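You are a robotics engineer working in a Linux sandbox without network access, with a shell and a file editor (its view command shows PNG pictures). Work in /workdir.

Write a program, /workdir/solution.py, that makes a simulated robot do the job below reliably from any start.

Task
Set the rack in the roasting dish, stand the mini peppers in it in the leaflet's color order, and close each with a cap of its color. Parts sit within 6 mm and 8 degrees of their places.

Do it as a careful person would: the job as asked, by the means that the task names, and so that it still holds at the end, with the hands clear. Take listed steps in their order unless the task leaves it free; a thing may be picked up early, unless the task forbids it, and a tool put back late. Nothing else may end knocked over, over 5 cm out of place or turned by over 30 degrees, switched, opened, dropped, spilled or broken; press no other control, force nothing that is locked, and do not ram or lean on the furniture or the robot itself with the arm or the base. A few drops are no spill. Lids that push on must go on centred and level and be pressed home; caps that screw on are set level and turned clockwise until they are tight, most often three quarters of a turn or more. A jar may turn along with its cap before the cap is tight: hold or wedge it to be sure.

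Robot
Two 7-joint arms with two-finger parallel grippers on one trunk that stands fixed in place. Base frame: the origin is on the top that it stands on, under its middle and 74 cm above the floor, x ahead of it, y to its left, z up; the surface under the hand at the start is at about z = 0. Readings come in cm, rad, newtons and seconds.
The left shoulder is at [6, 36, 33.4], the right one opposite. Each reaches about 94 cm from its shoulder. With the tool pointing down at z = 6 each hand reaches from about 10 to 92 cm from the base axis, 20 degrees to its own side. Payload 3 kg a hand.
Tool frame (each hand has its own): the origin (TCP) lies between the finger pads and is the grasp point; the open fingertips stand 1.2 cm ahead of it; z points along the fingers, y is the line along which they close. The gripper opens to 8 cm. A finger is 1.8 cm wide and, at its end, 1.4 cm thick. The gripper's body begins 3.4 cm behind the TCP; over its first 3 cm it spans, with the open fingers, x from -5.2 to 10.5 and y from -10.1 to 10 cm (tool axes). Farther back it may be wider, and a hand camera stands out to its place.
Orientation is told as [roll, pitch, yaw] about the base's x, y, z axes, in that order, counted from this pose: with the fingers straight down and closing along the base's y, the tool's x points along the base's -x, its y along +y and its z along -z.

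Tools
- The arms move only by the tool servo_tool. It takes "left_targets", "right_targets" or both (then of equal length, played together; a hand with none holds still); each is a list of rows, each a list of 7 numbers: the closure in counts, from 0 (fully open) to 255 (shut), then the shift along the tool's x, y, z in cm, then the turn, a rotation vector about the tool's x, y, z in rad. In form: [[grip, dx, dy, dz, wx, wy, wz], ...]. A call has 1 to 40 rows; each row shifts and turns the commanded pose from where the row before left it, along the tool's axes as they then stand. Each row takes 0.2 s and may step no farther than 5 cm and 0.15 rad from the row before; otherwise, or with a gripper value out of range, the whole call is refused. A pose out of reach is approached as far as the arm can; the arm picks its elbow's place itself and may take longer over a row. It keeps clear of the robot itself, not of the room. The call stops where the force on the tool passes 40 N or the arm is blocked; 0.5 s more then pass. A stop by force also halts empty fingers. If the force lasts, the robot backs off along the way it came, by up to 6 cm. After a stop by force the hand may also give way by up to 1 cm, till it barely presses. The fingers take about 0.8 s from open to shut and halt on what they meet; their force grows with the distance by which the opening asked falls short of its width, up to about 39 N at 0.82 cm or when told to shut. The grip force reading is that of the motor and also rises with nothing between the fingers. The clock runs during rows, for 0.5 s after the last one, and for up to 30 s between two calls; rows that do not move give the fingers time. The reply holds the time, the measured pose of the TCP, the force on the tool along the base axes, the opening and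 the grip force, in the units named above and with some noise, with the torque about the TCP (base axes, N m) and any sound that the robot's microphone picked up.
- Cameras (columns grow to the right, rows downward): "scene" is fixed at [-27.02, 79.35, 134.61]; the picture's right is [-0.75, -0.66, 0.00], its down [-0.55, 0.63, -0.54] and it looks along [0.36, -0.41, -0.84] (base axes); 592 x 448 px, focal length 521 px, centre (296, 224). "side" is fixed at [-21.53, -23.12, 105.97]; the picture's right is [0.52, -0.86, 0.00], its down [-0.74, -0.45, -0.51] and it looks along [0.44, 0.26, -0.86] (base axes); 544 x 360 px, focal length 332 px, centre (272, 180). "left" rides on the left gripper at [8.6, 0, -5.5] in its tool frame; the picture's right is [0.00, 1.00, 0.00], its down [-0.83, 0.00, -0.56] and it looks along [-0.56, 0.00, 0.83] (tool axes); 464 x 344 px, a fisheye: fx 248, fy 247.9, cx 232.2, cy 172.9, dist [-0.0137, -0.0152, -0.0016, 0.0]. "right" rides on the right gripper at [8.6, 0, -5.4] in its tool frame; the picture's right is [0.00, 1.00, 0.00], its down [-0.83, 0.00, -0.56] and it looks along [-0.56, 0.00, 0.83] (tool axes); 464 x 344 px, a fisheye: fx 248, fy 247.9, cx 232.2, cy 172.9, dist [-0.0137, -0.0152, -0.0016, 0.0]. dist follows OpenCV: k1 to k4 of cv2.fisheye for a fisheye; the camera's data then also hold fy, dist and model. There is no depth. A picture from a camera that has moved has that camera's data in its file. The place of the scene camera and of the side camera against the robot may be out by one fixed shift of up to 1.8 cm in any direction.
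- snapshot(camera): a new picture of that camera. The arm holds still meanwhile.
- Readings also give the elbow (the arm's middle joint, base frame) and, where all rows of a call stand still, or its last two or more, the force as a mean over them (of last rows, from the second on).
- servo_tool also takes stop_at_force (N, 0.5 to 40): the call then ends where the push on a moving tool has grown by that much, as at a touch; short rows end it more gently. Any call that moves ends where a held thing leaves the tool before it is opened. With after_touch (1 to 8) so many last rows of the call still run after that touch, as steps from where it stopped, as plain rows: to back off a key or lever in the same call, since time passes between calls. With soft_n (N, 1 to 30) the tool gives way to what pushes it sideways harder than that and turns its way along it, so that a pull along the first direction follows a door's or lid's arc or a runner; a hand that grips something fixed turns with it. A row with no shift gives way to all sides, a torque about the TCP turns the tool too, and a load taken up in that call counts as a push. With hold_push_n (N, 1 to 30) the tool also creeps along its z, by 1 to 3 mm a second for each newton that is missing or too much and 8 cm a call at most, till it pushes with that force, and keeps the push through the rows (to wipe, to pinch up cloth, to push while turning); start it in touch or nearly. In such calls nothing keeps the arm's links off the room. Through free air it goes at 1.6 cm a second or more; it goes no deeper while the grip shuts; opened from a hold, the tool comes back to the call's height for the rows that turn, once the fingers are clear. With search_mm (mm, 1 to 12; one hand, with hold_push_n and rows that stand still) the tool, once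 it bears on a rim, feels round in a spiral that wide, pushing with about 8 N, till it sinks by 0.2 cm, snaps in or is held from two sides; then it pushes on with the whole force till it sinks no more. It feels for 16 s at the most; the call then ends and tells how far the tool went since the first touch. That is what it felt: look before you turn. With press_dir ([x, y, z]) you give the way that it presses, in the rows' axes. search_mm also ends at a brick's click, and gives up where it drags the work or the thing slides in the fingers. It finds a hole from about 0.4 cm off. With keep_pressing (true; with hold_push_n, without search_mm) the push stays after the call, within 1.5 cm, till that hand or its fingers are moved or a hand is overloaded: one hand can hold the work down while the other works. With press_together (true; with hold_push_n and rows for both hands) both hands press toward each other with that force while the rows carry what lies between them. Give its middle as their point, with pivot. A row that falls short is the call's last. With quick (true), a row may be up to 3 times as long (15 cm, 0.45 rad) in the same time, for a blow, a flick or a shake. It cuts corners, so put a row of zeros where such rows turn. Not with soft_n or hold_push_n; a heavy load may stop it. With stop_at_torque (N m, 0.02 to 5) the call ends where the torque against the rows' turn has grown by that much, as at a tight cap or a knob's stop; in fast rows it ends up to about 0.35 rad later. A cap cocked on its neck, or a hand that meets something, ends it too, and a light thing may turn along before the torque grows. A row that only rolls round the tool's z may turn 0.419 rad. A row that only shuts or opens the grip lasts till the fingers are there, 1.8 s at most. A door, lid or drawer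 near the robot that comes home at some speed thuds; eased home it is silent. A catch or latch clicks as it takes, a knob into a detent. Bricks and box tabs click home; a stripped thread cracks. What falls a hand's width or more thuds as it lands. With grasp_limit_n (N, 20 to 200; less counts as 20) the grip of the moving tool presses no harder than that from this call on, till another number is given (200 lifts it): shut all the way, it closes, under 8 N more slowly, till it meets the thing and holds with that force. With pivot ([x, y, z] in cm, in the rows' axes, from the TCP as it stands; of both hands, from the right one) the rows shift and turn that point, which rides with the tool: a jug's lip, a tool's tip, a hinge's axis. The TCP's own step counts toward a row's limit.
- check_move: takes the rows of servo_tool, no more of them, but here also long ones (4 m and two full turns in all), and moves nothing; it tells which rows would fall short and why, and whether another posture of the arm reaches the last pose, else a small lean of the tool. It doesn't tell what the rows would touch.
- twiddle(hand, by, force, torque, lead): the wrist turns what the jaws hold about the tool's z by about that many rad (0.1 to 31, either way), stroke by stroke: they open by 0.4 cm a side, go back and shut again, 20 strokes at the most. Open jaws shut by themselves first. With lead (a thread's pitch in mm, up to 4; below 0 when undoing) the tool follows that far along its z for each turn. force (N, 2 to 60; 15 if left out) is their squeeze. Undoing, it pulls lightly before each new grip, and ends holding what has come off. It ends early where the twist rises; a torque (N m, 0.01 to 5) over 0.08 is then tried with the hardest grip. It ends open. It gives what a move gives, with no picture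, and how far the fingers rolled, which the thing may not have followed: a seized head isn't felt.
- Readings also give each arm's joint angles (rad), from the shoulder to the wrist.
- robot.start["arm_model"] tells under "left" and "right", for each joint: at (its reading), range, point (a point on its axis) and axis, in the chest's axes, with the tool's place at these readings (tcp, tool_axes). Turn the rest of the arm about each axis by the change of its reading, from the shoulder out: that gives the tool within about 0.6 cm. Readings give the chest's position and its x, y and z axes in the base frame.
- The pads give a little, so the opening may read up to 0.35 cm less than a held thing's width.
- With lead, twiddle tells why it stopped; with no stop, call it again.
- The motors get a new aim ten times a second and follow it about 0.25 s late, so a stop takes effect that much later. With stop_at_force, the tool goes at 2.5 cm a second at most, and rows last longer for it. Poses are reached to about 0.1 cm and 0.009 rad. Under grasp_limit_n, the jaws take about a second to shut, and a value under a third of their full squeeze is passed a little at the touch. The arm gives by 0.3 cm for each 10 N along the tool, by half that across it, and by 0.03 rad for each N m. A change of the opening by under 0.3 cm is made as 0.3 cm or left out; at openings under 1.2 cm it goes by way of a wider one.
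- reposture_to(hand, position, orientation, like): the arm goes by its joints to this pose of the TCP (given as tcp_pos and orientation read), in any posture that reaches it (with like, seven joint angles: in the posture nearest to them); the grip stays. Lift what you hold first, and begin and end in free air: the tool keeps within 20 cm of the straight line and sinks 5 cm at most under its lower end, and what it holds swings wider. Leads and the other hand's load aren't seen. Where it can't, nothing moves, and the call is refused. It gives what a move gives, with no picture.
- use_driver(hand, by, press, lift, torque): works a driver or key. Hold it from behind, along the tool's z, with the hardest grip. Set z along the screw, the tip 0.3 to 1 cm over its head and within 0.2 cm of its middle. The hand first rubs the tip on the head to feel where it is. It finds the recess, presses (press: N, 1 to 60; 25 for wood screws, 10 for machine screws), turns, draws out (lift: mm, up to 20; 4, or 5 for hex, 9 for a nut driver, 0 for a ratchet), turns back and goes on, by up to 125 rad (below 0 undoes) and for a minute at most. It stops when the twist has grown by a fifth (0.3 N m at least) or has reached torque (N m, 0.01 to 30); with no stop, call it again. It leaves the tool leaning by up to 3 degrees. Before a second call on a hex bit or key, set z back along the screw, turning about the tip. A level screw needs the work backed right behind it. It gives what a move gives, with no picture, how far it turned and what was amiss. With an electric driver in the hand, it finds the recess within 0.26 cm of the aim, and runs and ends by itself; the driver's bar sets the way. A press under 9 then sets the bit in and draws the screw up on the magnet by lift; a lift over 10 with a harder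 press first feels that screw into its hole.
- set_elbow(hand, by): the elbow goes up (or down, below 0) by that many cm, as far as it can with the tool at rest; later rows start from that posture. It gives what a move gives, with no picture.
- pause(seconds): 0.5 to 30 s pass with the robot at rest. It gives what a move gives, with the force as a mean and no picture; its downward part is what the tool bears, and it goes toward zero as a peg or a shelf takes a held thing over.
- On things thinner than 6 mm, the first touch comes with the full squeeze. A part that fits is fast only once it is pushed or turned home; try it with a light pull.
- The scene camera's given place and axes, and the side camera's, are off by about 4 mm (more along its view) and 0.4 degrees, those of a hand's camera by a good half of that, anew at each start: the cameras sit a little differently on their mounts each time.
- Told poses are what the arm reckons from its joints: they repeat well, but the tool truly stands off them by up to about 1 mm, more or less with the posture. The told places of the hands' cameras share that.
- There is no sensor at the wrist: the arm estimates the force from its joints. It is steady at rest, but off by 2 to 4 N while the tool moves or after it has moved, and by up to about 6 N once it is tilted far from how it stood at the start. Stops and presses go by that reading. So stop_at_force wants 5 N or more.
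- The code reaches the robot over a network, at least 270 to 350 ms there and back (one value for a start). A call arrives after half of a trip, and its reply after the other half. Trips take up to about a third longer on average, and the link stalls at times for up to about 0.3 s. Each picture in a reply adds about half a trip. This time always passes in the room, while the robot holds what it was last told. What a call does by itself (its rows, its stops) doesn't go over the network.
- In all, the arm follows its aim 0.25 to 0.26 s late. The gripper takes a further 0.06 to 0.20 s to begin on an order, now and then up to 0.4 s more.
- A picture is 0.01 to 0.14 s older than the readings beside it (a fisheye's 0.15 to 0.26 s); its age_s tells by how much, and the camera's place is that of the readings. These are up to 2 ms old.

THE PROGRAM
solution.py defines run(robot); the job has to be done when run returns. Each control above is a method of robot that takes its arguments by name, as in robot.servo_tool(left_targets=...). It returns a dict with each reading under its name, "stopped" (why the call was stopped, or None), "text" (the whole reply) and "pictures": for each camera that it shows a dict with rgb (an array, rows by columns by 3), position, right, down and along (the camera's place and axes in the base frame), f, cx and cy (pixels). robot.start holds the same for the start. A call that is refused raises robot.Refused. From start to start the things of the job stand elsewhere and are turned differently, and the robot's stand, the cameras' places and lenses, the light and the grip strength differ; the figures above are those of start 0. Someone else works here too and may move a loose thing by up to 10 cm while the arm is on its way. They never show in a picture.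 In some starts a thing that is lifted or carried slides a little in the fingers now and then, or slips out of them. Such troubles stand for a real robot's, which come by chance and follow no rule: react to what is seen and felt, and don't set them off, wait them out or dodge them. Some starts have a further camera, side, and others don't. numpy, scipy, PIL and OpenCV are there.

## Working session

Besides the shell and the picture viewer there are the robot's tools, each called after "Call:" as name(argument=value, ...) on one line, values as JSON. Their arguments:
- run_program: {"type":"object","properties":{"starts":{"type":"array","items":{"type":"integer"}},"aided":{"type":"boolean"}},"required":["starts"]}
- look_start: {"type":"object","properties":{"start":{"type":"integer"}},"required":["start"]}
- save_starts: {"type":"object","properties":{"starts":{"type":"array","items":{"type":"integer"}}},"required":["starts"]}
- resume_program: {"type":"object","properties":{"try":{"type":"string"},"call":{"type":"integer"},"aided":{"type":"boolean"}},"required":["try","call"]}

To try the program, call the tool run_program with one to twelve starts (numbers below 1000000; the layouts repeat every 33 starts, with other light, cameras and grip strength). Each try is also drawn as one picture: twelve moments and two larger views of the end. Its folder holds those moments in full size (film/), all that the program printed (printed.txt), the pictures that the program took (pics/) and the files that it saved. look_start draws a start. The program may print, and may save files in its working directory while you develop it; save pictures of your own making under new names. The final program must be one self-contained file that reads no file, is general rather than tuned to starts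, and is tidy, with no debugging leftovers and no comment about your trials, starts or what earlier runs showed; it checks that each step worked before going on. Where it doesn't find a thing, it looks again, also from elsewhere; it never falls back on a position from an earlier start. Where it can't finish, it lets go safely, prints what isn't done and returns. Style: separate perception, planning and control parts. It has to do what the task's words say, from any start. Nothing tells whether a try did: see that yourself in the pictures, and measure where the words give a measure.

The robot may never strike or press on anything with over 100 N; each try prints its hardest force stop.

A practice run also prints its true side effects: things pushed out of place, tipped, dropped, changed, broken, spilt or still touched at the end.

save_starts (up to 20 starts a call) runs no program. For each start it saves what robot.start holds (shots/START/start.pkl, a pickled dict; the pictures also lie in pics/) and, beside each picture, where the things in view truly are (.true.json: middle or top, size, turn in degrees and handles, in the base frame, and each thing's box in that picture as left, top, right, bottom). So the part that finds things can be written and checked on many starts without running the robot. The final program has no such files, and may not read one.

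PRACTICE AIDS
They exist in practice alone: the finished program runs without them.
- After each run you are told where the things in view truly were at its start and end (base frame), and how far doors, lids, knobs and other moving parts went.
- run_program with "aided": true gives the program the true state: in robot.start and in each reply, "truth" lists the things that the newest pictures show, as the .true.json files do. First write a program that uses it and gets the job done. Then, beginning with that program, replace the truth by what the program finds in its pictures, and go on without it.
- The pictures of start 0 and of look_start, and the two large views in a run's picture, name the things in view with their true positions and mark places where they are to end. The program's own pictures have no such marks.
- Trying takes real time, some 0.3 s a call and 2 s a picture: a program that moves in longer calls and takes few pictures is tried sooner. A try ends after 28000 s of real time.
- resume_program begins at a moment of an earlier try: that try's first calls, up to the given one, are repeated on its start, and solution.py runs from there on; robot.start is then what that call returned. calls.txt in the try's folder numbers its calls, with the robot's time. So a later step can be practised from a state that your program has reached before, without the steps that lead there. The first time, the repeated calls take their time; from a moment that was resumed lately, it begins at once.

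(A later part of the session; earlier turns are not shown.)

```bash
cd /workdir && cat src/25_things.py src/30_parts.py
```

```text
# ----------------------------------------------------------------------------------------------
# Perception: dish, rack, boards, leaflet and walls
# ----------------------------------------------------------------------------------------------

ON_TABLE = springs((30, 30, 1e-3), (1e-4, 1e-4, 1.0))


@dataclass(frozen=True, eq=False)
class Outline:
    """Edges of a rigid thing. Each row has a point, the way along the edge and the way out."""
    edges: np.ndarray
    signal: str             # the map that is higher inside the edges, if any
    walled: bool = False    # whether walls go down from the edges and blur those that face the camera

    def at(self, T):
        """The edges' points and the ways along and out of them, for any array of poses."""
        along, out = (self.edges[:, column] @ np.swapaxes(T[..., :3, :3], -1, -2) for column in (1, 2))
        return apply(T, self.edges[:, 0]), along, out


def side(start, end, out, spacing=1.0):
    start, end = np.array(start, float), np.array(end, float)
    points = np.linspace(start, end, int(np.linalg.norm(end - start) / spacing) + 1)
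    return np.stack(np.broadcast_arrays(points, unit(end - start), np.array(out, float)), 1)


def rectangle(half, z, corner=1.0):
    x, y = half
    return np.concatenate([edge for s in (1, -1) for edge in (
        side((corner - x, s * y, z), (x - corner, s * y, z), (0, s, 0)),
        side((s * x, corner - y, z), (s * x, y - corner, z), (s, 0, 0)))])


def hole_edges():
    ring = circle(16)
    return np.concatenate([np.stack([(x, y, RACK_TOP) + HOLE_RADIUS * ring, np.cross(UP, ring), -ring], 1)
                           for x, y in HOLES])


def on_sheet(across, up):
    """Leaflet-frame points of the sheet, so far to the left of its middle and up from its foot."""
    return np.stack(np.broadcast_arrays(up * np.sin(SHEET_LEAN), across, up * np.cos(SHEET_LEAN)), -1)


def sheet_edges():
    half = SHEET_WIDTH / 2
    return np.concatenate([side(on_sheet(1 - half, 0), on_sheet(half - 1, 0), -on_sheet(0, 1))]
                          + [side(on_sheet(s * half, 1), on_sheet(s * half, 16), (0, s, 0)) for s in (1, -1)])


DISH_EDGES = Outline(rectangle(DISH_HALF, DISH_RIM, 1.5), "pale", walled=True)
RACK_EDGES = Outline(np.concatenate([rectangle(RACK_HALF, RACK_TOP), hole_edges()]), "pale")
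RACK_EDGES_IN_DISH = Outline(hole_edges(), None)
BOARD_EDGES = [Outline(rectangle(half, BOARD_TOP), "light", walled=True) for half in BOARD_HALVES]
SHEET_EDGES = Outline(sheet_edges(), "pale")
WALL_EDGES = Outline(np.concatenate([side((0, 2, 0), (0, 45, 0), (1, 0, 0)),
                                     side((-2, 0, 0), (-45, 0, 0), (0, -1, 0))]), "dark")


def outline_edges(outline, view, T, reach, covered):
    points, along, out = outline.at(T)
    sight = unit(points - view.eye)
    normals = unit(np.cross(along, sight))
    normals *= np.sign(dot(normals, out))[:, None]
    pixels = view.project(points[:, None] + normals[:, None] * np.array([-1, 0, 1])[:, None] * (reach + 0.2))
    free = ~lookup(covered, pixels, outside=1).any(-1) & (sight[:, 2] < -0.45)
    if outline.walled:
        free &= dot(out, sight) * points[:, 2] > -0.15
    if free.sum() < 8:
        return None

    def contrast(spots):
        change = np.linalg.norm([falls(channel, spots) for channel in view.rgb], axis=0)
        level = lookup(view.rgb[1], spots).mean(-1, keepdims=True) + 10
        if outline.signal is None:
            return change / level
        return change / level * ramp(gaussian_filter1d(falls(view.maps[outline.signal], spots), 3.0), -0.02, 0.06)

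    return find_edges(view, points[free], normals[free], reach, contrast)


def cover(view):
    """Where the gripper or something colourful hides what lies behind."""
    return view.blind | view.carried | (view.colours[DULL] < 0.5)


def gather_outline(outline, views, T, reach):
    found = [outline_edges(outline, view, T, reach, cover(view)) for view in views]
    return [edges for edges in found if edges is not None]


def refine_outline(outline, views, T, stiffness=ON_TABLE, reaches=(1.5, 1.0, 0.6, 0.4, 0.3)):
    return fit_pose(T, partial(gather_outline, outline, views), lambda _: T, stiffness, reaches)


def support(outline, views, T):
    """The share of the outline's visible points at which the pictures have an edge."""
    found = gather_outline(outline, views, T, 0.6)
    hits = sum(np.sum((np.abs(edges.offsets) < 0.3) & (edges.weights > 0)) for edges in found)
    return hits / (sum(len(edges.points) for edges in found) + 15)


def contrasts(outline, view, spots, margin):
    """For each spot (x, y, yaw): the mean contrast across the outline's edges, at most 1."""
    coarse = replace(outline, edges=outline.edges[::3])
    signal = np.where(cover(view), np.nan, cv2.GaussianBlur(view.maps[outline.signal], (0, 0), 1.5))
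    scores = []
    for chunk in np.array_split(spots, len(spots) // 2000 + 1):
        points, _, out = coarse.at(flat_pose(*chunk.T))
        inside, outside = (lookup(signal, view.project(points + way * margin * out), np.nan) for way in (-1, 1))
        scores.append(np.mean(np.nan_to_num(np.clip((inside - outside) / 0.4, -1, 1)), -1))
    return np.concatenate(scores)


def locate(outline, views, spots, taken=()):
    """The best pose on the table among and between the spots, clear of the poses taken; and its support."""
    for T in taken:
        spots = spots[np.linalg.norm(spots[:, :2] - T[:2, 3], axis=1) > 14.0]
    between = grid(np.arange(-1.5, 1.6, 0.75), np.arange(-1.5, 1.6, 0.75), np.radians(np.arange(-5, 5.1, 2.5)))
    best = None, 0.0
    for view in views:
        middles = apply(flat_pose(*spots.T), [outline.edges[:, 0].mean(0)])[:, 0]
        near = spots[np.linalg.norm(view.project(middles) - view.centre, axis=1) < 0.7 * view.focal[0]]
        if len(near) == 0:
            continue
        for spot in near[np.argsort(-contrasts(outline, view, near, 1.6))[:4]]:
            spot = spot + between[np.argmax(contrasts(outline, view, spot + between, 0.7))]
            T = refine_outline(outline, views, flat_pose(*spot))
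            best = max(best, (T, support(outline, views, T)), key=itemgetter(1))
    return best


def read_order(view, leaflet):
    """The colour of each hole in the leaflet's drawing from above, or None if it isn't clear."""
    middles = grid(np.arange(-17, 17, 0.2), np.arange(2, 22, 0.2))
    dots = HOLES * PLAN_SCALE * (-1, 1)
    gaps = np.vstack([dots + (1.2, 0), dots - (1.2, 0), dots * (1, 0)])
    ring = 0.4 * circle(8)[:, :2]

    def pixels(spots):
        return view.project(on_sheet(spots[..., 0], spots[..., 1]) @ leaflet[:3, :3].T + leaflet[:3, 3])

    vivid = (1 - view.colours[DULL]) * (1 - view.blind)
    in_dots = lookup(vivid, pixels(middles[:, None, None] + dots[:, None] + ring)).mean(-1)
    score = (in_dots.mean(1) + in_dots.min(1)) / 2 - lookup(vivid, pixels(middles[:, None] + gaps)).mean(1)
    if score.max() < 0.5:
        return None
    middle = middles[score > score.max() - 0.05].mean(0)
    u, v = (lookup(channel, pixels(middle + dots[:, None] + ring), order=1).mean(-1) for channel in view.chroma)
    by_hue = np.argsort(np.arctan2(v, u))
    if np.diff(np.arctan2(v, u)[by_hue])[1::2].min() < 0.1:
        return None
    return [COLOURS[rank // 2] for rank in np.argsort(by_hue)]


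def calibrate(views, things):
    """Find how one camera sits on its mount, from views of things with (outline, pose) on the table."""
    poses, mount = [T for _, T in things], np.eye(4)
    stiffness = block_diag(springs((0.3, 0.3, 0.3), (0.005, 0.005, 0.005)), *[ON_TABLE] * len(things))
    for reach in (1.0, 0.7, 0.5, 0.4, 0.3, 0.3):
        rows, found = [], []
        for slot, ((outline, _), T) in enumerate(zip(things, poses), 1):
            for edges in gather_outline(outline, views, T, reach):
                block = np.zeros((len(edges.points), len(things) + 1, 6))
                block[:, 0] = -edges.levers(edges.view.eye) @ np.kron(np.eye(2), edges.view.told[:3, :3])
                block[:, slot] = edges.levers(T[:3, 3])
                rows.append(block.reshape(len(block), -1))
                found.append(edges)
        pull = np.r_[difference(np.eye(4), mount), np.zeros(6 * len(things))]
        step = least_squares(np.vstack(rows), np.concatenate([e.offsets for e in found]),
                             np.concatenate([e.weights for e in found]), stiffness, pull, reach).reshape(-1, 6)
        mount, poses = nudged(mount, step[0]), [nudged(T, change) for T, change in zip(poses, step[1:])]
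        for view in views:
            view.frame = view.told @ mount
    return mount, poses


# ----------------------------------------------------------------------------------------------
# Perception: peppers and caps
# ----------------------------------------------------------------------------------------------

AT_REST = springs((3.0, 3.0, 0.25), (0.12, 0.12, 0.6))
SIGHT_RANGE, FAIR_MATCH, VIEWS_KEPT = 55.0, 0.68, 3
CROSS = cv2.getStructuringElement(cv2.MORPH_CROSS, (3, 3))


@lru_cache
def mesh(profile, lobes=0.0):
    ring = circle(40) * (1 + lobes * np.cos(np.arange(40) * 4 * 2 * np.pi / 40))[:, None]
    return np.vstack([ring * radius + (0, 0, height) for height, radius in profile])


def body_points(part):
    extra = [mesh(PLUG), mesh(STEM)] if part.shape is CAP else []
    return apply(part.pose, np.vstack([mesh(part.shape.profile, LOBES)] + extra))


def within(T, half, points):
    return np.all(np.abs(to_local(T, points)[..., :2]) < half, -1)


def pieces(world, part, eye):
    """What is seen of a part, as convex pieces from back to front: (points, colour label)."""
    label, eye = LABELS[part.colour], to_local(part.pose, eye)
    skin = apply(part.pose, mesh(part.shape.profile, LOBES))
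    if part.shape is CAP:
        plug, calyx, stem = (apply(part.pose, mesh(profile)) for profile in (PLUG, CALYX, STEM))
        if eye[2] < PLUG[1][0]:
            return [(stem, UNSURE), (skin, label), (plug, DULL)]
        return [(skin, label), (calyx, GREEN if label == GREEN else DULL), (stem, UNSURE)]
    if world.rack is not None and within(world.rack, RACK_HALF, part.centre):
        skin[:, 2] = np.maximum(skin[:, 2], world.rack[2, 3] + RACK_TOP)
    if unit(eye - (0, 0, PEPPER_HEIGHT))[2] < 0.25:
        return [(skin, label)]
    mouth = mesh(((PEPPER_HEIGHT, MOUTH_RADIUS),), LOBES).copy()
    mouth[mouth[:, :2] @ eye[:2] < 0, 2] = STUFFING_TOP
    return [(skin, label), (apply(part.pose, mouth), DULL)]


def contour(view, points, count):
    """Evenly spaced points on the outline of a convex piece, and the ways out of it."""
    pixels = view.project(points)
    hull = cv2.convexHull(pixels.astype(np.float32), returnPoints=False)[:, 0]
    hull = np.r_[hull, hull[0]]
    run = np.r_[0, np.cumsum(np.linalg.norm(np.diff(pixels[hull], axis=0), axis=1))]
    spots = np.stack([np.interp((np.arange(count) + 0.5) * run[-1] / count, run, column)
                      for column in points[hull].T], -1)
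    along = np.diff(points[hull], axis=0)[np.searchsorted(run, (np.arange(count) + 0.5) * run[-1] / count) - 1]
    normals = unit(np.cross(along, spots - view.eye))
    return spots, normals * np.sign(dot(normals, spots - points.mean(0)))[:, None]


class Backdrop:
    """One picture as the setting of one part: the other parts behind it, and all that hides it."""

    def __init__(self, world, view, part, others):
        self.world, self.view = world, view
        self.behind, self.hidden = np.full(view.blind.shape, DULL, np.uint8), view.blind | view.carried
        sight, distance = unit(part.centre - view.eye), np.linalg.norm(part.centre - view.eye)
        for other in sorted(others, key=lambda other: -np.linalg.norm(other.centre - view.eye)):
            offset = other.centre - view.eye
            if dot(unit(offset), sight) < np.cos(min(12 / np.linalg.norm(offset), 1.0)):
                continue
            for points, label in pieces(world, other, view.eye):
                if np.linalg.norm(offset) < distance:
                    view.fill(self.hidden, points, 1)
                else:
                    view.fill(self.behind, points, label)

    def visible_share(self, part):
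        offset = part.centre - self.view.eye
        if np.linalg.norm(offset) > SIGHT_RANGE or behind_leaflet(self.world, self.view.eye, part.centre):
            return 0.0
        return 1 - lookup(self.hidden, self.view.project(body_points(part)), outside=1).mean()

    def labels(self, drawn):
        image = self.behind.copy()
        for points, label in drawn:
            self.view.fill(image, points, label)
        return image

    def edges(self, part, reach):
        drawn = pieces(self.world, part, self.view.eye)
        image = self.labels(drawn)
        outlines = [contour(self.view, points, int(8 * np.ptp(points, axis=0).max()))
                    for points, label in drawn if label != UNSURE]
        points, normals = (np.vstack(column) for column in zip(*outlines))
        pixels = self.view.project(points)
        across = 2.0 * unit(self.view.project(points + 0.1 * normals) - pixels)
        inside, outside = lookup(image, pixels - across), lookup(image, pixels + across)
        keep = (inside != outside) & (np.maximum(inside, outside) != UNSURE)
        keep &= lookup(self.hidden, pixels - across, 1) + lookup(self.hidden, pixels + across, 1) == 0
        if keep.sum() < 6:
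            return None
        rows = np.arange(keep.sum())

        def contrast(spots):
            fall = np.zeros((DULL + 1,) + spots.shape[:2])
            for label in set(inside[keep]) | set(outside[keep]):
                if label != DULL:
                    fall[label] = falls(self.view.colours[label], spots)
            return (fall[inside[keep], rows] - fall[outside[keep], rows]) / 3

        return find_edges(self.view, points[keep], normals[keep], reach, contrast)

    def match(self, part):
        """The overlap of the part's skin with its colour in the picture, from 0 to 1."""
        label, drawn = LABELS[part.colour], pieces(self.world, part, self.view.eye)
        own, near = np.zeros_like(self.hidden), np.zeros_like(self.hidden)
        for points, _ in drawn:
            self.view.fill(own, points, 1)
            self.view.fill(near, points + 0.4 * (points - points.mean(0)), 1)
        image = self.labels(drawn)
        crisp = cv2.morphologyEx(image, cv2.MORPH_GRADIENT, CROSS) == 0
        spots = np.nonzero(near & ~self.hidden & (own | (self.behind == DULL)) & (image != UNSURE) & crisp)
        expected, seen = image[spots] == label, ramp(self.view.colours[label][spots], 0.15, 0.6)
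        overlap = seen[expected].sum() / (expected.sum() + (seen * (1 - 0.5 * own[spots]))[~expected].sum() + 1)
        stem = self.view.colours[GREEN][(image == UNSURE) & (own > self.hidden)]
        return overlap * (0.6 + 0.4 * ramp(stem.mean(), 0.0, 0.08) if len(stem) > 20 else 1.0)


def behind_leaflet(world, eye, point):
    if world.leaflet is None:
        return False
    x, y, z = to_local(world.leaflet, np.linspace(eye, point, 40)).T
    return np.any((np.abs(y) < SHEET_WIDTH / 2) & (x > z * np.tan(SHEET_LEAN)) & (x < SHEET_FOOT) & (z < 27))


def rest_levels(world, part, spot):
    """The heights at which the part's lowest point may rest near that spot."""
    ring = spot + 1.5 * circle(8)
    levels = np.zeros(len(ring))
    for half, board in world.boards:
        levels[within(board, half, ring)] = BOARD_TOP
    if world.dish is not None:
        levels[within(world.dish, DISH_HALF, ring)] = DISH_FLOOR
    levels = set(levels)
    if world.rack is not None and within(world.rack, RACK_HALF, spot):
        levels.add(world.rack[2, 3] + RACK_TOP)
    for other in world.parts:
        if part.shape is CAP and other.shape is PEPPER and np.linalg.norm(other.centre[:2] - spot[:2]) < 2.6:
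            levels.add(other.pose[2, 3] + PEPPER_HEIGHT - PLUG[1][0])
    return np.array(sorted(levels))


def settled(world, part, T):
    """The pose, drawn toward a height and a tilt at which the part rests if it is near them."""
    def attraction(misses, width):
        miss = misses[np.argmin(np.abs(misses))]
        return miss / (1 + (miss / width) ** 4)

    lowest = min(body_points(replace(part, pose=T))[::2], key=itemgetter(2))
    drop = attraction(rest_levels(world, part, lowest) - lowest[2], 0.9)
    tip = attraction(np.array(part.shape.rests) - tilt_of(T), 0.15)
    return nudged(T, np.r_[0, 0, drop, tip * unit(np.cross(UP, T[:3, 2]))])


def fit_part(part, backdrops, reaches, anchor=None, stiffness=AT_REST):
    """The part moved onto its edges in the pictures, and scored by the last of them."""
    def gather(T, reach):
        found = [backdrop.edges(replace(part, pose=T), reach) for backdrop in backdrops]
        return [edges for edges in found if edges is not None]

    anchor = anchor or partial(settled, backdrops[0].world, part)
    fitted = replace(part, pose=fit_pose(part.pose, gather, anchor, stiffness, reaches),
                     views=[backdrop.view for backdrop in backdrops])
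    fitted.score = backdrops[-1].match(fitted)
    return fitted


def corroborate(world, part, others, earlier):
    """Sharpen a part found in one picture by the earlier ones that agree. Also gives its merit."""
    chosen = [Backdrop(world, part.views[-1], part, others)]
    single = part.score
    for view in sorted(earlier, key=lambda view: np.linalg.norm(view.eye - part.centre)):
        backdrop = Backdrop(world, view, part, others)
        if (len(chosen) == VIEWS_KEPT or any(np.linalg.norm(view.eye - b.view.eye) < 3.0 for b in chosen)
                or backdrop.visible_share(part) < 0.6 or backdrop.match(part) < 0.3):
            continue
        joint = fit_part(part, [backdrop] + chosen, (0.8, 0.5, 0.4, 0.3))
        if joint.score > single - 0.05 and backdrop.match(joint) > FAIR_MATCH:
            part, chosen = joint, [backdrop] + chosen
    return part, sum(backdrop.match(part) - 0.5 for backdrop in chosen)


def guesses(world, view, pixel, colour):
    """Every way in which a pepper or a cap could rest with its middle at that pixel, and its odds."""
    ways = [(PEPPER, 0, 1, 0.0), (PEPPER, 1, 8, -0.01), (PEPPER, 2, 1, -0.06), (CAP, 0, 1, 0.0), (CAP, 2, 5, -0.06)]
    for shape, rest, count, odds in ways:
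        for heading in circle(count):
            tilt = shape.rests[rest]
            part = Part(shape, colour, axis_pose((0, 0, 0), np.sin(tilt) * heading + np.cos(tilt) * UP))
            above = part.centre[2] - body_points(part)[:, 2].min()
            levels = {level for z in (above, above + 5) for level in rest_levels(world, part, view.meet(pixel, z))}
            for level in levels:
                shift = view.meet(pixel, level + above) - part.centre
                yield replace(part, pose=pose(shift) @ part.pose), odds


def identify(world, view, pixel, colour, others, earlier):
    """The part that best explains a patch of colour, or None."""
    tried = [(part, odds) for part, odds in guesses(world, view, pixel, colour)]
    backdrop = Backdrop(world, view, tried[0][0], others)
    if backdrop.visible_share(tried[0][0]) < 0.5:
        return None
    tried = [(fit_part(part, [backdrop], (1.2, 0.8, 0.5)), odds) for part, odds in tried]
    finalists = []
    for part, odds in sorted(tried, key=lambda entry: -entry[0].score - entry[1])[:4]:
        part = fit_part(part, [backdrop], (0.5, 0.4, 0.3))
        if part.score > FAIR_MATCH - 0.1:
            part, merit = corroborate(world, part, others, earlier)
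            finalists.append((part, merit + odds))
    part = max(finalists, key=itemgetter(1), default=(None,))[0]
    return part if part and part.score > FAIR_MATCH else None


def warm_colour(view, mask):
    """Red or orange, told by the least glaring pixels of a patch."""
    u, v = view.chroma[:, mask]
    pure = u + v >= np.percentile(u + v, 70)
    return "orange" if np.mean(v[pure] - 0.6 * (u[pure] - 0.6)) > 0.08 else "red"


def patches(world, view, parts):
    """The middles and colours of the patches that none of the parts explains, the biggest first."""
    free = view.blind | view.carried
    for part in parts:
        if dot(unit(part.centre - view.eye), view.frame[:3, 2]) > 0.3:
            for points, _ in pieces(world, part, view.eye):
                view.fill(free, points + 0.12 * (points - points.mean(0)), 1)
    found = []
    for colour, strength in zip((None, "yellow", "green"), view.colours):
        mask = ((strength > 0.5) & (free == 0)).astype(np.uint8)
        filled = np.zeros_like(mask)
        for outline in cv2.findContours(cv2.morphologyEx(mask, cv2.MORPH_CLOSE, np.ones((3, 3))),
                                        cv2.RETR_EXTERNAL, cv2.CHAIN_APPROX_SIMPLE)[0]:
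            hull = cv2.convexHull(outline)
            span = np.linalg.norm(view.meet(outline[0, 0], 3.0) - view.eye) / view.focal[0]
            cv2.drawContours(filled, [hull if cv2.contourArea(hull) * span ** 2 < 36 else outline], -1, 1, cv2.FILLED)
        depth = cv2.GaussianBlur(cv2.distanceTransform(np.pad(filled, 1), cv2.DIST_L2, 5)[1:-1, 1:-1], (0, 0), 2)
        while depth.max() > 4:
            row, column = np.unravel_index(np.argmax(depth), depth.shape)
            radius, pixel = float(depth[row, column]), np.array([column, row], float)
            spot = view.meet(pixel, 3.0)
            size = radius * np.linalg.norm(spot - view.eye) / view.focal[0]
            disc = cv2.circle(np.zeros_like(mask), (int(column), int(row)), int(1.6 * radius), 1, cv2.FILLED) > 0
            depth[disc] = 0
            if size > 1.1 and np.sum(disc & (mask > 0)) > 0.7 * radius ** 2 and spot[0] < world.corner[0] + 3:
                found.append((size, pixel, colour or warm_colour(view, disc & (mask > 0))))
    return [entry[1:] for entry in sorted(found, key=lambda entry: -entry[0])]


def update_parts(world, view, earlier):
    """Bring the known parts in line with a new picture: confirm, move, drop and add them."""
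    for part in sorted(world.parts, key=lambda part: np.linalg.norm(part.centre - view.eye)):
        others = world.without(part).parts
        backdrop = Backdrop(world, view, part, others)
        if backdrop.visible_share(part) < 0.7:
            continue
        fresh = fit_part(part, [backdrop], (0.8, 0.5, 0.4, 0.3))
        if fresh.score < max(FAIR_MATCH, min(part.score, 0.85) - 0.12):
            world.parts.remove(part)
            earlier = [*earlier, *part.views]
            continue
        fresh = corroborate(world, fresh, others, part.views)[0]
        part.pose, part.views, part.score = fresh.pose, fresh.views, fresh.score
    for pixel, colour in patches(world, view, world.parts):
        part = identify(world, view, pixel, colour, world.parts, earlier)
        if part:
            world.parts = [other for other in world.parts if np.linalg.norm(other.centre - part.centre) > 2.5] + [part]
```

```bash
cd /workdir && cat src/35_eyes.py src/40_arm.py src/45_solids.py src/50_plan.py
```

```text
# ----------------------------------------------------------------------------------------------
# Perception: keeping the world up to date
# ----------------------------------------------------------------------------------------------

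GOOD_SUPPORT = 0.5
STAYS_PUT = springs((0.2, 0.2, 1e-3), (1e-4, 1e-4, 0.015))


def table_spots(yaws):
    return grid(np.arange(10, 72, 2), np.arange(-64, 92, 2), np.radians(yaws))


def find_furnishings(world, views):
    """Look for whichever of rack, dish, boards, leaflet and walls is still unknown."""
    def find(outline, spots, taken=()):
        T, share = locate(outline, views, spots, [T for T in taken if T is not None])
        return T if share > GOOD_SUPPORT else None

    any_way = table_spots(np.arange(-180, 0, 7.5))
    if world.rack is None:
        world.rack = find(RACK_EDGES, any_way)
    if world.dish is None:
        world.dish = find(DISH_EDGES, any_way, [world.rack])
    for half, outline in zip(BOARD_HALVES, BOARD_EDGES):
        if half not in dict(world.boards):
            board = find(outline, any_way, [world.rack, world.dish, *dict(world.boards).values()])
            world.boards += [] if board is None else [(half, board)]
    if world.leaflet is None:
        world.leaflet = find(SHEET_EDGES, table_spots(np.arange(-45, 46, 7.5)))
    corner = find(WALL_EDGES, grid(np.arange(56, 100, 2), np.arange(-90, -40, 2), [0]))
    if corner is not None:
        world.corner = corner[:2, 3]


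def track(outline, view, T, may_jump=True):
    """The pose of a flat thing after a new picture: a little sharper, or found anew if it was moved."""
    def in_sight(found):
        return sum(len(edges.points) for edges in found) >= 30

    if not in_sight(gather_outline(outline, [view], T, 0.6)):
        return T
    sharper = refine_outline(outline, [view], T, STAYS_PUT, (0.6, 0.4, 0.3))
    share = support(outline, [view], sharper)
    if share < 0.6 and may_jump:
        around = grid(np.arange(-12, 13, 1.5), np.arange(-12, 13, 1.5), np.radians(np.arange(-30, 31, 6)))
        found, new_share = locate(outline, [view], around + (*T[:2, 3], yaw_of(T)))
        if new_share > max(0.6, share + 0.2):
            return found
    return sharper if share > 0.4 else T


def update_furnishings(world, view):
    """Follow dish, rack and boards; what stands in a dish that was moved goes along with it."""
    seated = world.rack_seated()
    dish = track(DISH_EDGES, view, world.dish)
    if np.linalg.norm(difference(dish, world.dish) * (1, 1, 0, 0, 0, 15)) > 0.6:
        move = dish @ np.linalg.inv(world.dish)
        world.rack = move @ world.rack if seated else world.rack
        for part in world.parts:
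            if within(world.dish, DISH_HALF, part.centre):
                part.pose, part.views = move @ part.pose, []
    world.dish = dish
    if world.rack is not None:
        world.rack = track(RACK_EDGES_IN_DISH if seated else RACK_EDGES, view, world.rack, may_jump=not seated)
    world.boards = [(half, track(BOARD_EDGES[BOARD_HALVES.index(half)], view, board)) for half, board in world.boards]


def find_in_hand(world, view, part):
    """A carried part as the picture of the hand that holds it shows it; it may have slid."""
    expected = part.pose
    if part.shape is RACK:
        stiffness = springs((0.4, 0.4, 0.4), (0.05, 0.05, 0.1))
        T = refine_outline(replace(RACK_EDGES, signal=None), [view], expected, stiffness, (1.0, 0.7, 0.5, 0.3, 0.2, 0.2))
        return replace(part, pose=T, score=support(replace(RACK_EDGES, signal=None), [view], T))
    stiffness = springs((0.3, 0.1, 0.3), (0.1, 0.25, 0.1), view.tool[:3, :3])
    spin = np.r_[0, 0, 0, expected[:3, 2]]
    stiffness -= 0.98 * np.outer(stiffness @ spin, stiffness @ spin) / (spin @ stiffness @ spin)
    backdrop = Backdrop(replace(world, rack=None), view, part, world.parts)
    return fit_part(part, [backdrop], (0.8, 0.6, 0.4, 0.3, 0.2, 0.2), lambda _: expected, stiffness)


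def mark_carried(view, part):
    """Rule the carried part out of a picture, so that it isn't taken for something on the table."""
    points = grid(*[(-half - 0.3, half + 0.3) for half in RACK_HALF], (0, RACK_TOP))
    if part.shape is RACK:
        points = apply(part.pose, np.linspace(points[:, None], points[None], 9).reshape(-1, 3))
    else:
        points = part.centre + 1.15 * (body_points(part) - part.centre)
    if dot(unit(part.centre - view.eye), view.frame[:3, 2]) > 0.2:
        view.fill(view.carried, points, 1)


# ----------------------------------------------------------------------------------------------
# Planning: the arms and the room as solids
# ----------------------------------------------------------------------------------------------

def balls(points, radius):
    points = np.atleast_2d(np.asarray(points, float))
    return np.c_[points, np.full(len(points), radius)]


def hand_balls(gap):
    """The gripper as balls (x, y, z, radius) in the tool frame, at a given opening."""
    finger = np.vstack([balls(grid((-0.6, 0.0, 0.6), (0.35, 1.15), (0.9, 0.0)), 0.4),
                        balls(grid((-0.5, 0.5), (1.45,), (-1.0,)), 0.55),
                        balls(grid((-0.5, 0.5), (1.95,), (-1.9, -2.9)), 0.7)]) + (0, gap / 2, 0, 0)
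    return np.vstack([
        finger, finger * (1, -1, 1, 1),
        balls(grid((-0.9, 0.9), np.linspace(-9.2, 9.2, 13), (-4.6,)), 1.2),
        balls(grid((0.0,), np.linspace(-7.8, 7.8, 7), (-6.6, -9.0)), 2.9),
        balls(grid((-4.6, -3.4), (-1.1, 0.0, 1.1), (-4.7, -6.3, -7.8)), 0.75),
        balls(grid((9.2,), (-1.0, 0.0, 1.0), (-5.3,)), 0.75),
        balls(grid((9.3,), (-0.6, 0.6), (-6.5,)), 1.9),
        balls([(6.6, 0, -8.0), (4.6, 0, -9.0)], 1.1),
        balls([(0, 5.0, -14.0), (0, 7.6, -13.7), (0, -8.5, -12.0)], 2.4),
        balls([(0, 0, -14.0)], 5.0)])


class Arm:
    """Kinematics of one arm, for arrays of postures."""

    def __init__(self, start, hand):
        model = start["arm_model"][hand]
        chest = pose(start["chest position"], np.array(start["chest axes"], float).T)
        self.limits = np.array(model["range"], float)
        self.points = apply(chest, model["point"])
        self.axes = unit(np.array(model["axis"], float) @ chest[:3, :3].T)
        self.tool = chest @ pose(model["tcp"], np.array(model["tool_axes"], float).T)
        self.tool, self.points, self.axes = self.forward(-np.array(model["at"], float))
        self.shoulder = self.points[0]

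    def forward(self, q):
        """The tool's pose, and each joint's point and axis."""
        q = np.asarray(q, float)
        T, points, axes = pose(np.zeros(q.shape[:-1] + (3,))), [], []
        for joint, (point, axis) in enumerate(zip(self.points, self.axes)):
            points.append(T[..., :3, :3] @ point + T[..., :3, 3])
            axes.append(T[..., :3, :3] @ axis)
            R = turn(axis, q[..., joint])
            T = T @ pose(point - R @ point, R)
        return T @ self.tool, np.stack(points, -2), np.stack(axes, -2)

    def link_balls(self, q):
        """The arm's links from the shoulder to the wrist as balls, and the tool's pose."""
        tool, points, axes = self.forward(q)
        shoulder, top, elbow, wrist, flange = (points[..., j, :] for j in (0, 2, 3, 4, 6))
        mirror = np.sign(self.axes[4, 2])
        across, bend, fore, side = (mirror * axes[..., j, :] for j in (1, 3, 4, 5))
        along = tool[..., :3, 2]
        spots = [(shoulder + 6.5 * across, 6.4), (shoulder - 6.5 * across, 6.4),
                 (0.58 * shoulder + 0.42 * top, 6.2), (0.28 * shoulder + 0.72 * top, 6.2),
                 (elbow + 5.2 * bend, 6.0), (elbow - 5.2 * bend, 6.0),
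                 (wrist - 29 * fore, 6.2), (wrist - 22 * fore + 1.5 * side, 6.0),
                 (wrist - 15 * fore + 6.0 * side, 4.6), (wrist - 8 * fore + 8.0 * side, 4.2),
                 (wrist + 7.0 * side, 6.0), (wrist, 5.4),
                 (flange - 9.0 * along, 5.4), (flange - 14.5 * along, 5.6)]
        centres = np.stack([centre for centre, _ in spots], -2)
        radii = np.broadcast_to([radius for _, radius in spots], centres.shape[:-1])
        return np.concatenate([centres, radii[..., None]], -1), tool

    def slack(self, q):
        """How far each posture is from its nearest joint limit; the elbow's counts threefold."""
        room = np.minimum(q - self.limits[:, 0], self.limits[:, 1] - q)
        return np.min(room * (1, 1, 1, 3, 1, 1, 1), -1)

    def postures(self, tools, rolls=36):
        """All postures for each tool pose, the last joint swept: (index of the pose, posture)."""
        S, E, W = self.points[0], self.points[3], self.points[4]
        a = self.axes
        index = np.repeat(np.arange(len(tools)), rolls)
        q7 = np.tile(np.linspace(*(self.limits[6] + (0.15, -0.15)), rolls), len(tools))
        R7 = turn(a[6], -q7)
        link6 = tools[index] @ np.linalg.inv(self.tool) @ pose(self.points[6] - R7 @ self.points[6], R7)
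        reach = S - (link6[:, :3, :3] @ W + link6[:, :3, 3])
        upper, lower = np.linalg.norm(S - E), np.linalg.norm(W - E)
        inner = (upper ** 2 + lower ** 2 - dot(reach, reach)) / (2 * upper * lower)
        q4 = (angle_about(a[3], W - E, S - E) - np.arccos(np.clip(inner, -1, 1))) % (2 * np.pi)
        R4 = turn(a[3], q4)
        back = unit((S - E) @ R4 - (W - E))
        side, toward = link6[:, :3, :3] @ a[5], unit(reach)
        level = toward - dot(toward, side)[:, None] * side
        cosine = dot(back, a[4]) / np.linalg.norm(level, axis=-1)
        solvable = (np.abs(inner) < 1) & (np.abs(cosine) < 1)
        sine = np.sqrt(1 - np.clip(cosine, -1, 1) ** 2)

        def frame(u, v):
            normal = unit(np.cross(u, v))
            return np.stack([np.broadcast_to(u, normal.shape), normal, np.cross(u, normal)], -1)

        found = []
        for wrist_flip in (1, -1):
            fore = cosine[:, None] * unit(level) + wrist_flip * sine[:, None] * np.cross(side, unit(level))
            link4 = frame(fore, toward) @ np.swapaxes(frame(a[4], back), 1, 2)
            wrist = np.swapaxes(link4, 1, 2) @ link6[:, :3, :3]
            q5 = angle_about(a[4], a[5], wrist @ a[5])
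            q6 = angle_about(a[5], a[4], turn(a[4], -q5) @ wrist @ a[4])
            link3 = link4 @ np.swapaxes(R4, 1, 2)
            upper_axis = link3 @ a[2]
            for shoulder_flip in (1, -1):
                q2 = shoulder_flip * np.arccos(np.clip(dot(upper_axis, a[2]), -1, 1))
                q1 = angle_about(a[0], turn(a[1], q2) @ a[2], upper_axis)
                q3 = angle_about(a[2], a[1], turn(a[1], -q2) @ turn(a[0], -q1) @ link3 @ a[1])
                q = np.stack([q1, q2, q3, q4, q5, q6, q7], -1)
                keep = solvable & (self.slack(q) > 0.1)
                found.append((index[keep], q[keep]))
        return tuple(np.concatenate(column) for column in zip(*found))

    def follow(self, q, goals, steps=5):
        """The postures on straight tool paths to the goals, with the least joint motion."""
        q, track = np.array(q, float), []
        for step in range(steps + 1):
            tool, points, axes = self.forward(q)
            shift = goals[:, :3, 3] - tool[:, :3, 3]
            spin = Rotation.from_matrix(goals[:, :3, :3] @ np.swapaxes(tool[:, :3, :3], 1, 2)).as_rotvec()
            J = np.concatenate([np.cross(axes, tool[:, None, :3, 3] - points) / 30, axes], -1)
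            error = np.c_[shift / 30, spin] / max(steps - step, 1)
            gram = np.swapaxes(J, 1, 2) @ J + 1e-4 * np.eye(6)
            q = q + (J @ np.linalg.solve(gram, error[..., None]))[..., 0]
            track.append(q)
        return np.stack(track, 1)


class Solid:
    """A box, or with a radius a box or cylinder that is rounded about its z."""

    def __init__(self, frame, centre, half, radius=0.0):
        self.frame, self.half, self.radius = frame @ pose(centre), np.array(half, float), radius
        self.extent = np.abs(self.frame[:3, :3]) @ (self.half + (radius, radius, 0))

    def distance(self, points):
        over = np.abs(to_local(self.frame, points)) - self.half
        x, y, z = over[..., 0], over[..., 1], over[..., 2]
        side = np.hypot(np.maximum(x, 0), np.maximum(y, 0)) + np.minimum(np.maximum(x, y), 0) - self.radius
        return np.hypot(np.maximum(side, 0), np.maximum(z, 0)) + np.minimum(np.maximum(side, z), 0)


def clearance(solids, spheres, limit=6.0):
    """The least distance, up to the limit, between the solids and each set of balls."""
    centres, radii = spheres[..., :3], spheres[..., 3]
    least = np.full(radii.shape, limit)
    if radii.size == 0:
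        return least.min(-1)
    sets = tuple(range(radii.ndim - 1))
    low, high = (centres - radii[..., None]).min(sets), (centres + radii[..., None]).max(sets)
    for solid in solids:
        middle, reach = solid.frame[:3, 3], solid.extent + limit
        near = np.all((low < middle + reach) & (high > middle - reach), -1)
        if near.any():
            least[..., near] = np.minimum(least[..., near], solid.distance(centres[..., near, :]) - radii[..., near])
    return least.min(-1)


def placed(T, spheres):
    centres = apply(T, spheres[:, :3])
    return np.concatenate([centres, np.broadcast_to(spheres[:, 3:], centres.shape[:-1] + (1,))], -1)


def part_solids(part):
    if part.shape is RACK:
        return [Solid(part.pose, (0, 0, RACK_TOP / 2), (*RACK_HALF, RACK_TOP / 2)),
                Solid(part.pose, (0, 0, KNOB_TOP / 2), (0, 0, KNOB_TOP / 2), KNOB_RADIUS)]
    if part.shape is PEPPER:
        return [Solid(part.pose, (0, 0, 3.4), (0, 0, 2.2), 2.6), Solid(part.pose, (0, 0, 0.6), (0, 0, 0.6), 2.1)]
    return [Solid(part.pose, (0, 0, 0.8), (0, 0, 0.8), 2.45), Solid(part.pose, (0, 0, 1.8), (0, 0, 0.25), 1.9),
            Solid(part.pose, (0, 0, 2.9), (0, 0, 1.0), 0.7)]


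def part_balls(shape):
    """A part as balls in its own frame."""
    if shape is RACK:
        return balls(grid(np.linspace(-15.6, 15.6, 13), np.linspace(-7.9, 7.9, 7), (1.2,)), 1.3)
    if shape is PEPPER:
        return np.vstack([balls([(0, 0, 1.9)], 1.9), balls(1.3 * circle(8) + (0, 0, 4.4), 1.3)])
    return np.vstack([balls(1.75 * circle(10) + (0, 0, 1.3), 0.6), balls([(0, 0, 3.2)], 0.7)])


def dish_solids(dish):
    (long, wide), high, wall = DISH_HALF, DISH_RIM / 2, DISH_WALL / 2
    solids = [Solid(dish, (0, 0, DISH_FLOOR / 2), (long, wide, DISH_FLOOR / 2))]
    for side in (1, -1):
        solids += [Solid(dish, (0, side * (wide - wall), high), (long, wall, high)),
                   Solid(dish, (side * (long - wall), 0, high), (wall, wide, high)),
                   Solid(dish, (side * (long + 1.5), 0, high), (1.5, 4.3, high))]
    return solids


def leaflet_solids(leaflet):
    """The sheet, the back and the foot of the leaflet's stand; its frame has x pointing into it."""
    half = SHEET_WIDTH / 2 + 0.3
    sheet = leaflet @ pose(rotation=turn((0, 1, 0), SHEET_LEAN))
    return [Solid(sheet, (1.0, 0, SHEET_HEIGHT / 2), (1.3, half, SHEET_HEIGHT / 2 + 0.3)),
            Solid(leaflet, (SHEET_FOOT - 4.5, 0, 13.0), (4.5, half, 13.0)),
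            Solid(leaflet, (SHEET_FOOT / 2 + 2, 0, 4.0), (SHEET_FOOT / 2 - 2, half, 4.0))]


def room_solids(world):
    """The table, the two walls and the camera pole between the arms."""
    wall_x, wall_y = world.corner
    pole = axis_pose((0.8, 0, 0), (-0.185, 0, 1))
    return [Solid(pose(), (0, 0, -50), (300, 300, 50)),
            Solid(pose(), (wall_x + 50, 0, 0), (50, 300, 300)),
            Solid(pose(), (0, wall_y - 50, 0), (300, 50, 300)),
            Solid(pole, (0, 0, 55), (0, 0, 55), 3.5),
            Solid(pose(), (-1, 0, 5.5), (3, 0, 5.5), 5.0)]


def base_solids(arm):
    foot = pose((*arm.shoulder[:2], 0))
    return [Solid(foot, (0, 0, 15), (0, 0, 15), 6.0), Solid(foot, (-4, 0, 6), (4, 0, 6), 7.0),
            Solid(foot, (-5, 0, 1.5), (6, 5, 1.5), 4.8)]


def world_solids(world):
    """Everything on and round the table. Until the leaflet is found, wide bounds stand in for it."""
    solids = room_solids(world)
    if world.leaflet is None:
        solids.append(Solid(pose((41, 20, 0), turn((0, 1, 0), SHEET_LEAN)), (10, 0, 15), (10, 40, 15)))
        solids.append(Solid(pose(), (0, 0, 4), (300, 300, 4)))
    else:
        solids += leaflet_solids(world.leaflet)
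    if world.dish is not None:
        solids += dish_solids(world.dish)
    if world.rack is not None:
        solids += part_solids(Part(RACK, "steel", world.rack))
    solids += [Solid(board, (0, 0, BOARD_TOP / 2), (*half, BOARD_TOP / 2)) for half, board in world.boards]
    for part in world.parts:
        solids += part_solids(part)
    return solids


# ----------------------------------------------------------------------------------------------
# Planning: postures and paths
# ----------------------------------------------------------------------------------------------

LINK_MARGIN, SELF_MARGIN, PATH_MARGIN = 1.5, 1.0, 2.0
JOINT_WEIGHTS = np.array([1.0, 1.0, 1.0, 1.0, 0.7, 0.7, 0.5])
CAMERA_MOUNT = pose((8.6, 0, -5.5), np.array([(0, 1, 0), (-0.827, 0, -0.562), (-0.562, 0, 0.827)]).T)


def travel(q_from, q_to):
    return np.linalg.norm((q_from - q_to) * JOINT_WEIGHTS, axis=-1)


class Space:
    """The free space of one arm, with the other arm standing still."""

    def __init__(self, arms, hand, postures, solids):
        other = HANDS[1 - HANDS.index(hand)]
        links, tool = arms[other].link_balls(postures[other])
        self.hand, self.arm, self.q = hand, arms[hand], postures[hand]
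        self.column = base_solids(self.arm)
        self.solids = (solids + base_solids(arms[other])
                       + [Solid(pose(), ball[:3], (0, 0, 0.85 * ball[3]), ball[3]) for ball in links]
                       + [Solid(tool, (3.0, 0, -7.5), (8.3, 10.4, 8.8))])

    def hand_room(self, tools, spheres):
        return clearance(self.solids + self.column, placed(tools, spheres))

    def arm_room(self, q):
        """How far the links keep from the room and from the arm itself, beyond their margins."""
        links, tool = self.arm.link_balls(q)
        outline = np.vstack([balls(grid((0,), (-7.6, 0, 7.6), (-6.5,)), 3.4), balls([(9.2, 0, -6.4)], 2.1),
                             balls([(0, 7.6, -13.7)], 2.4)])
        far_end = np.concatenate([links[..., 10:, :], placed(tool, outline)], -2)
        apart = far_end[..., :, None, :] - links[..., None, :4, :] * (1, 1, 1, -1)
        own = np.min(np.linalg.norm(apart[..., :3], axis=-1) - apart[..., 3], (-1, -2))
        own = np.minimum(own, clearance(self.column, links[..., 8:, :]))
        return np.minimum(clearance(self.solids, links) - LINK_MARGIN, own - SELF_MARGIN)

    def strain(self, q, room):
        """The cost of a posture: near an obstacle, near a joint limit or with the wrist twisted."""
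        return (0.25 * np.maximum(3.0 - room, 0) ** 2 + 6.0 * np.maximum(0.4 - self.arm.slack(q), 0)
                + 0.15 * (q[..., 2] ** 2 + q[..., 4] ** 2))

    def stances(self, tools, rolls=36):
        """The free postures for the tool poses: (index of the pose, posture, cost)."""
        index, q = self.arm.postures(tools, rolls)
        room = self.arm_room(q)
        free = room > 0
        return index[free], q[free], self.strain(q[free], room[free])

    def passable(self, q_from, q_to, spheres, margin, keep_level):
        q = np.linspace(q_from, q_to, 3 + int(np.abs(q_to - q_from).max() / 0.035))
        tools = self.arm.forward(q)[0]
        points = tools[:, :3, 3]
        if points[:, 2].min() < points[[0, -1], 2].min() - 4.0:
            return False
        if np.linalg.norm(points - np.linspace(points[0], points[-1], len(q)), axis=1).max() > 17.0:
            return False
        if keep_level and dot(tools[:, 2, :3], tools[0, 2, :3]).min() < np.cos(keep_level):
            return False
        room = self.arm_room(q)
        if room.min() < min(0.0, room[0] - 0.1, room[-1] - 0.1):
            return False
        room = self.hand_room(tools, spheres)
        return room.min() >= min(margin, room[0] - 0.1, room[-1] - 0.1)

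    def route(self, goal, spheres, rng, barred=(), keep_level=None):
        """Postures to go through, joint by joint, from the present one to the goal; or None."""
        ends = np.array([self.q, goal])
        tools = self.arm.forward(ends)[0]
        lifted = [self.arm.follow(ends, raised(tools, height))[:, -1] for height in (6, 14, 24)]
        for spread in (0.15, 0.35, 0.7):
            anchors = np.concatenate([ends] + lifted)
            share = rng.random((160, 1))
            extra = (share * anchors[0::2][rng.integers(4, size=160)]
                     + (1 - share) * anchors[1::2][rng.integers(4, size=160)] + rng.normal(0, spread, (160, 7)))
            extra = np.concatenate(lifted + [extra])
            free = (self.arm.slack(extra) > 0.1) & (self.arm_room(extra) > 0.5)
            free &= self.hand_room(self.arm.forward(extra)[0], spheres) > PATH_MARGIN + 0.5
            nodes = np.concatenate([ends, extra[free][:70]])
            path = self.search(nodes, spheres, barred, keep_level)
            if path is not None:
                return path
        return None

    def search(self, nodes, spheres, barred, keep_level):
        """The shortest way from node 0 to node 1; edges are checked only once they are on it."""
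        lengths = travel(nodes[:, None], nodes[None]) + 0.4
        for q_from, q_to in barred:
            lengths[np.outer(travel(nodes, q_from) < 0.1, travel(nodes, q_to) < 0.1)] = np.inf
        checked = set()
        for _ in range(150):
            before = dijkstra(np.where(np.isfinite(lengths), lengths, 0), indices=0, return_predecessors=True)[1]
            if before[1] < 0:
                return None
            path = [1]
            while path[0] != 0:
                path.insert(0, before[path[0]])
            for edge in zip(path, path[1:]):
                if edge not in checked and not self.passable(*nodes[list(edge)], spheres, PATH_MARGIN, keep_level):
                    lengths[edge] = lengths[edge[::-1]] = np.inf
                    break
                checked.add(edge)
            else:
                return nodes[path[1:]]
        return None

    def rest(self, corner):
        """A posture with the hand drawn up and out of the other arm's way."""
        x, y, z = self.arm.shoulder
        spots = [(x + ahead, max(y + np.sign(y) * 25, corner[1] + 17), z + 10) for ahead in (30, 36)]
        _, q, strain = self.stances(pose(spots, TOOL_DOWN))
        return q[np.argmin(strain + 0.3 * np.abs(q[:, 6]))] if len(q) else self.q

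    def lookouts(self, target, distance, spheres, slant=0.0, heading=None, away_from=None, count=4):
        """Postures, best first, whose camera sees the target from about that distance.

        slant is the angle of the line of sight from the vertical; heading, if given, is the way
        that the camera faces; away_from is a point that the camera should keep well off.
        """
        headings = np.arange(16) * np.pi / 8 if heading is None else heading + np.array([0, -0.2, 0.2])
        options = grid(headings, slant + np.array([0, -0.25, 0.25]), (1.0, 1.25, 1.6))
        facing = turn(UP, options[:, 0])
        sight = facing @ turn((0, 1, 0), -options[:, 1]) @ -UP
        pitch = np.radians(34 - 8) - options[:, 1]
        tools = pose(rotation=facing @ turn((0, 1, 0), pitch) @ TOOL_DOWN)
        eyes = np.asarray(target) - sight * distance * options[:, 2:]
        tools[:, :3, 3] = eyes - tools[:, :3, :3] @ CAMERA_MOUNT[:3, 3]
        cost = 4.0 * np.abs(options[:, 1] - slant) + 4.0 * (options[:, 2] - 1)
        if heading is not None:
            cost += 3.0 * np.abs(options[:, 0] - heading)
        if away_from is not None:
            cost += 12.0 * np.maximum(dot(-sight, unit(np.asarray(away_from) - target)) - 0.75, 0)
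        free = np.flatnonzero(self.hand_room(tools, spheres) > PATH_MARGIN + 1.0)
        index, q, strain = self.stances(tools[free], rolls=24)
        total = cost[free[index]] + strain + travel(q, self.q)
        return distinct(q[np.argsort(total)], count)


def distinct(postures, count):
    """The first few postures that differ clearly from each other."""
    chosen = []
    while len(postures) and len(chosen) < count:
        chosen.append(postures[0])
        postures = postures[travel(postures, postures[0]) > 0.5]
    return chosen
```

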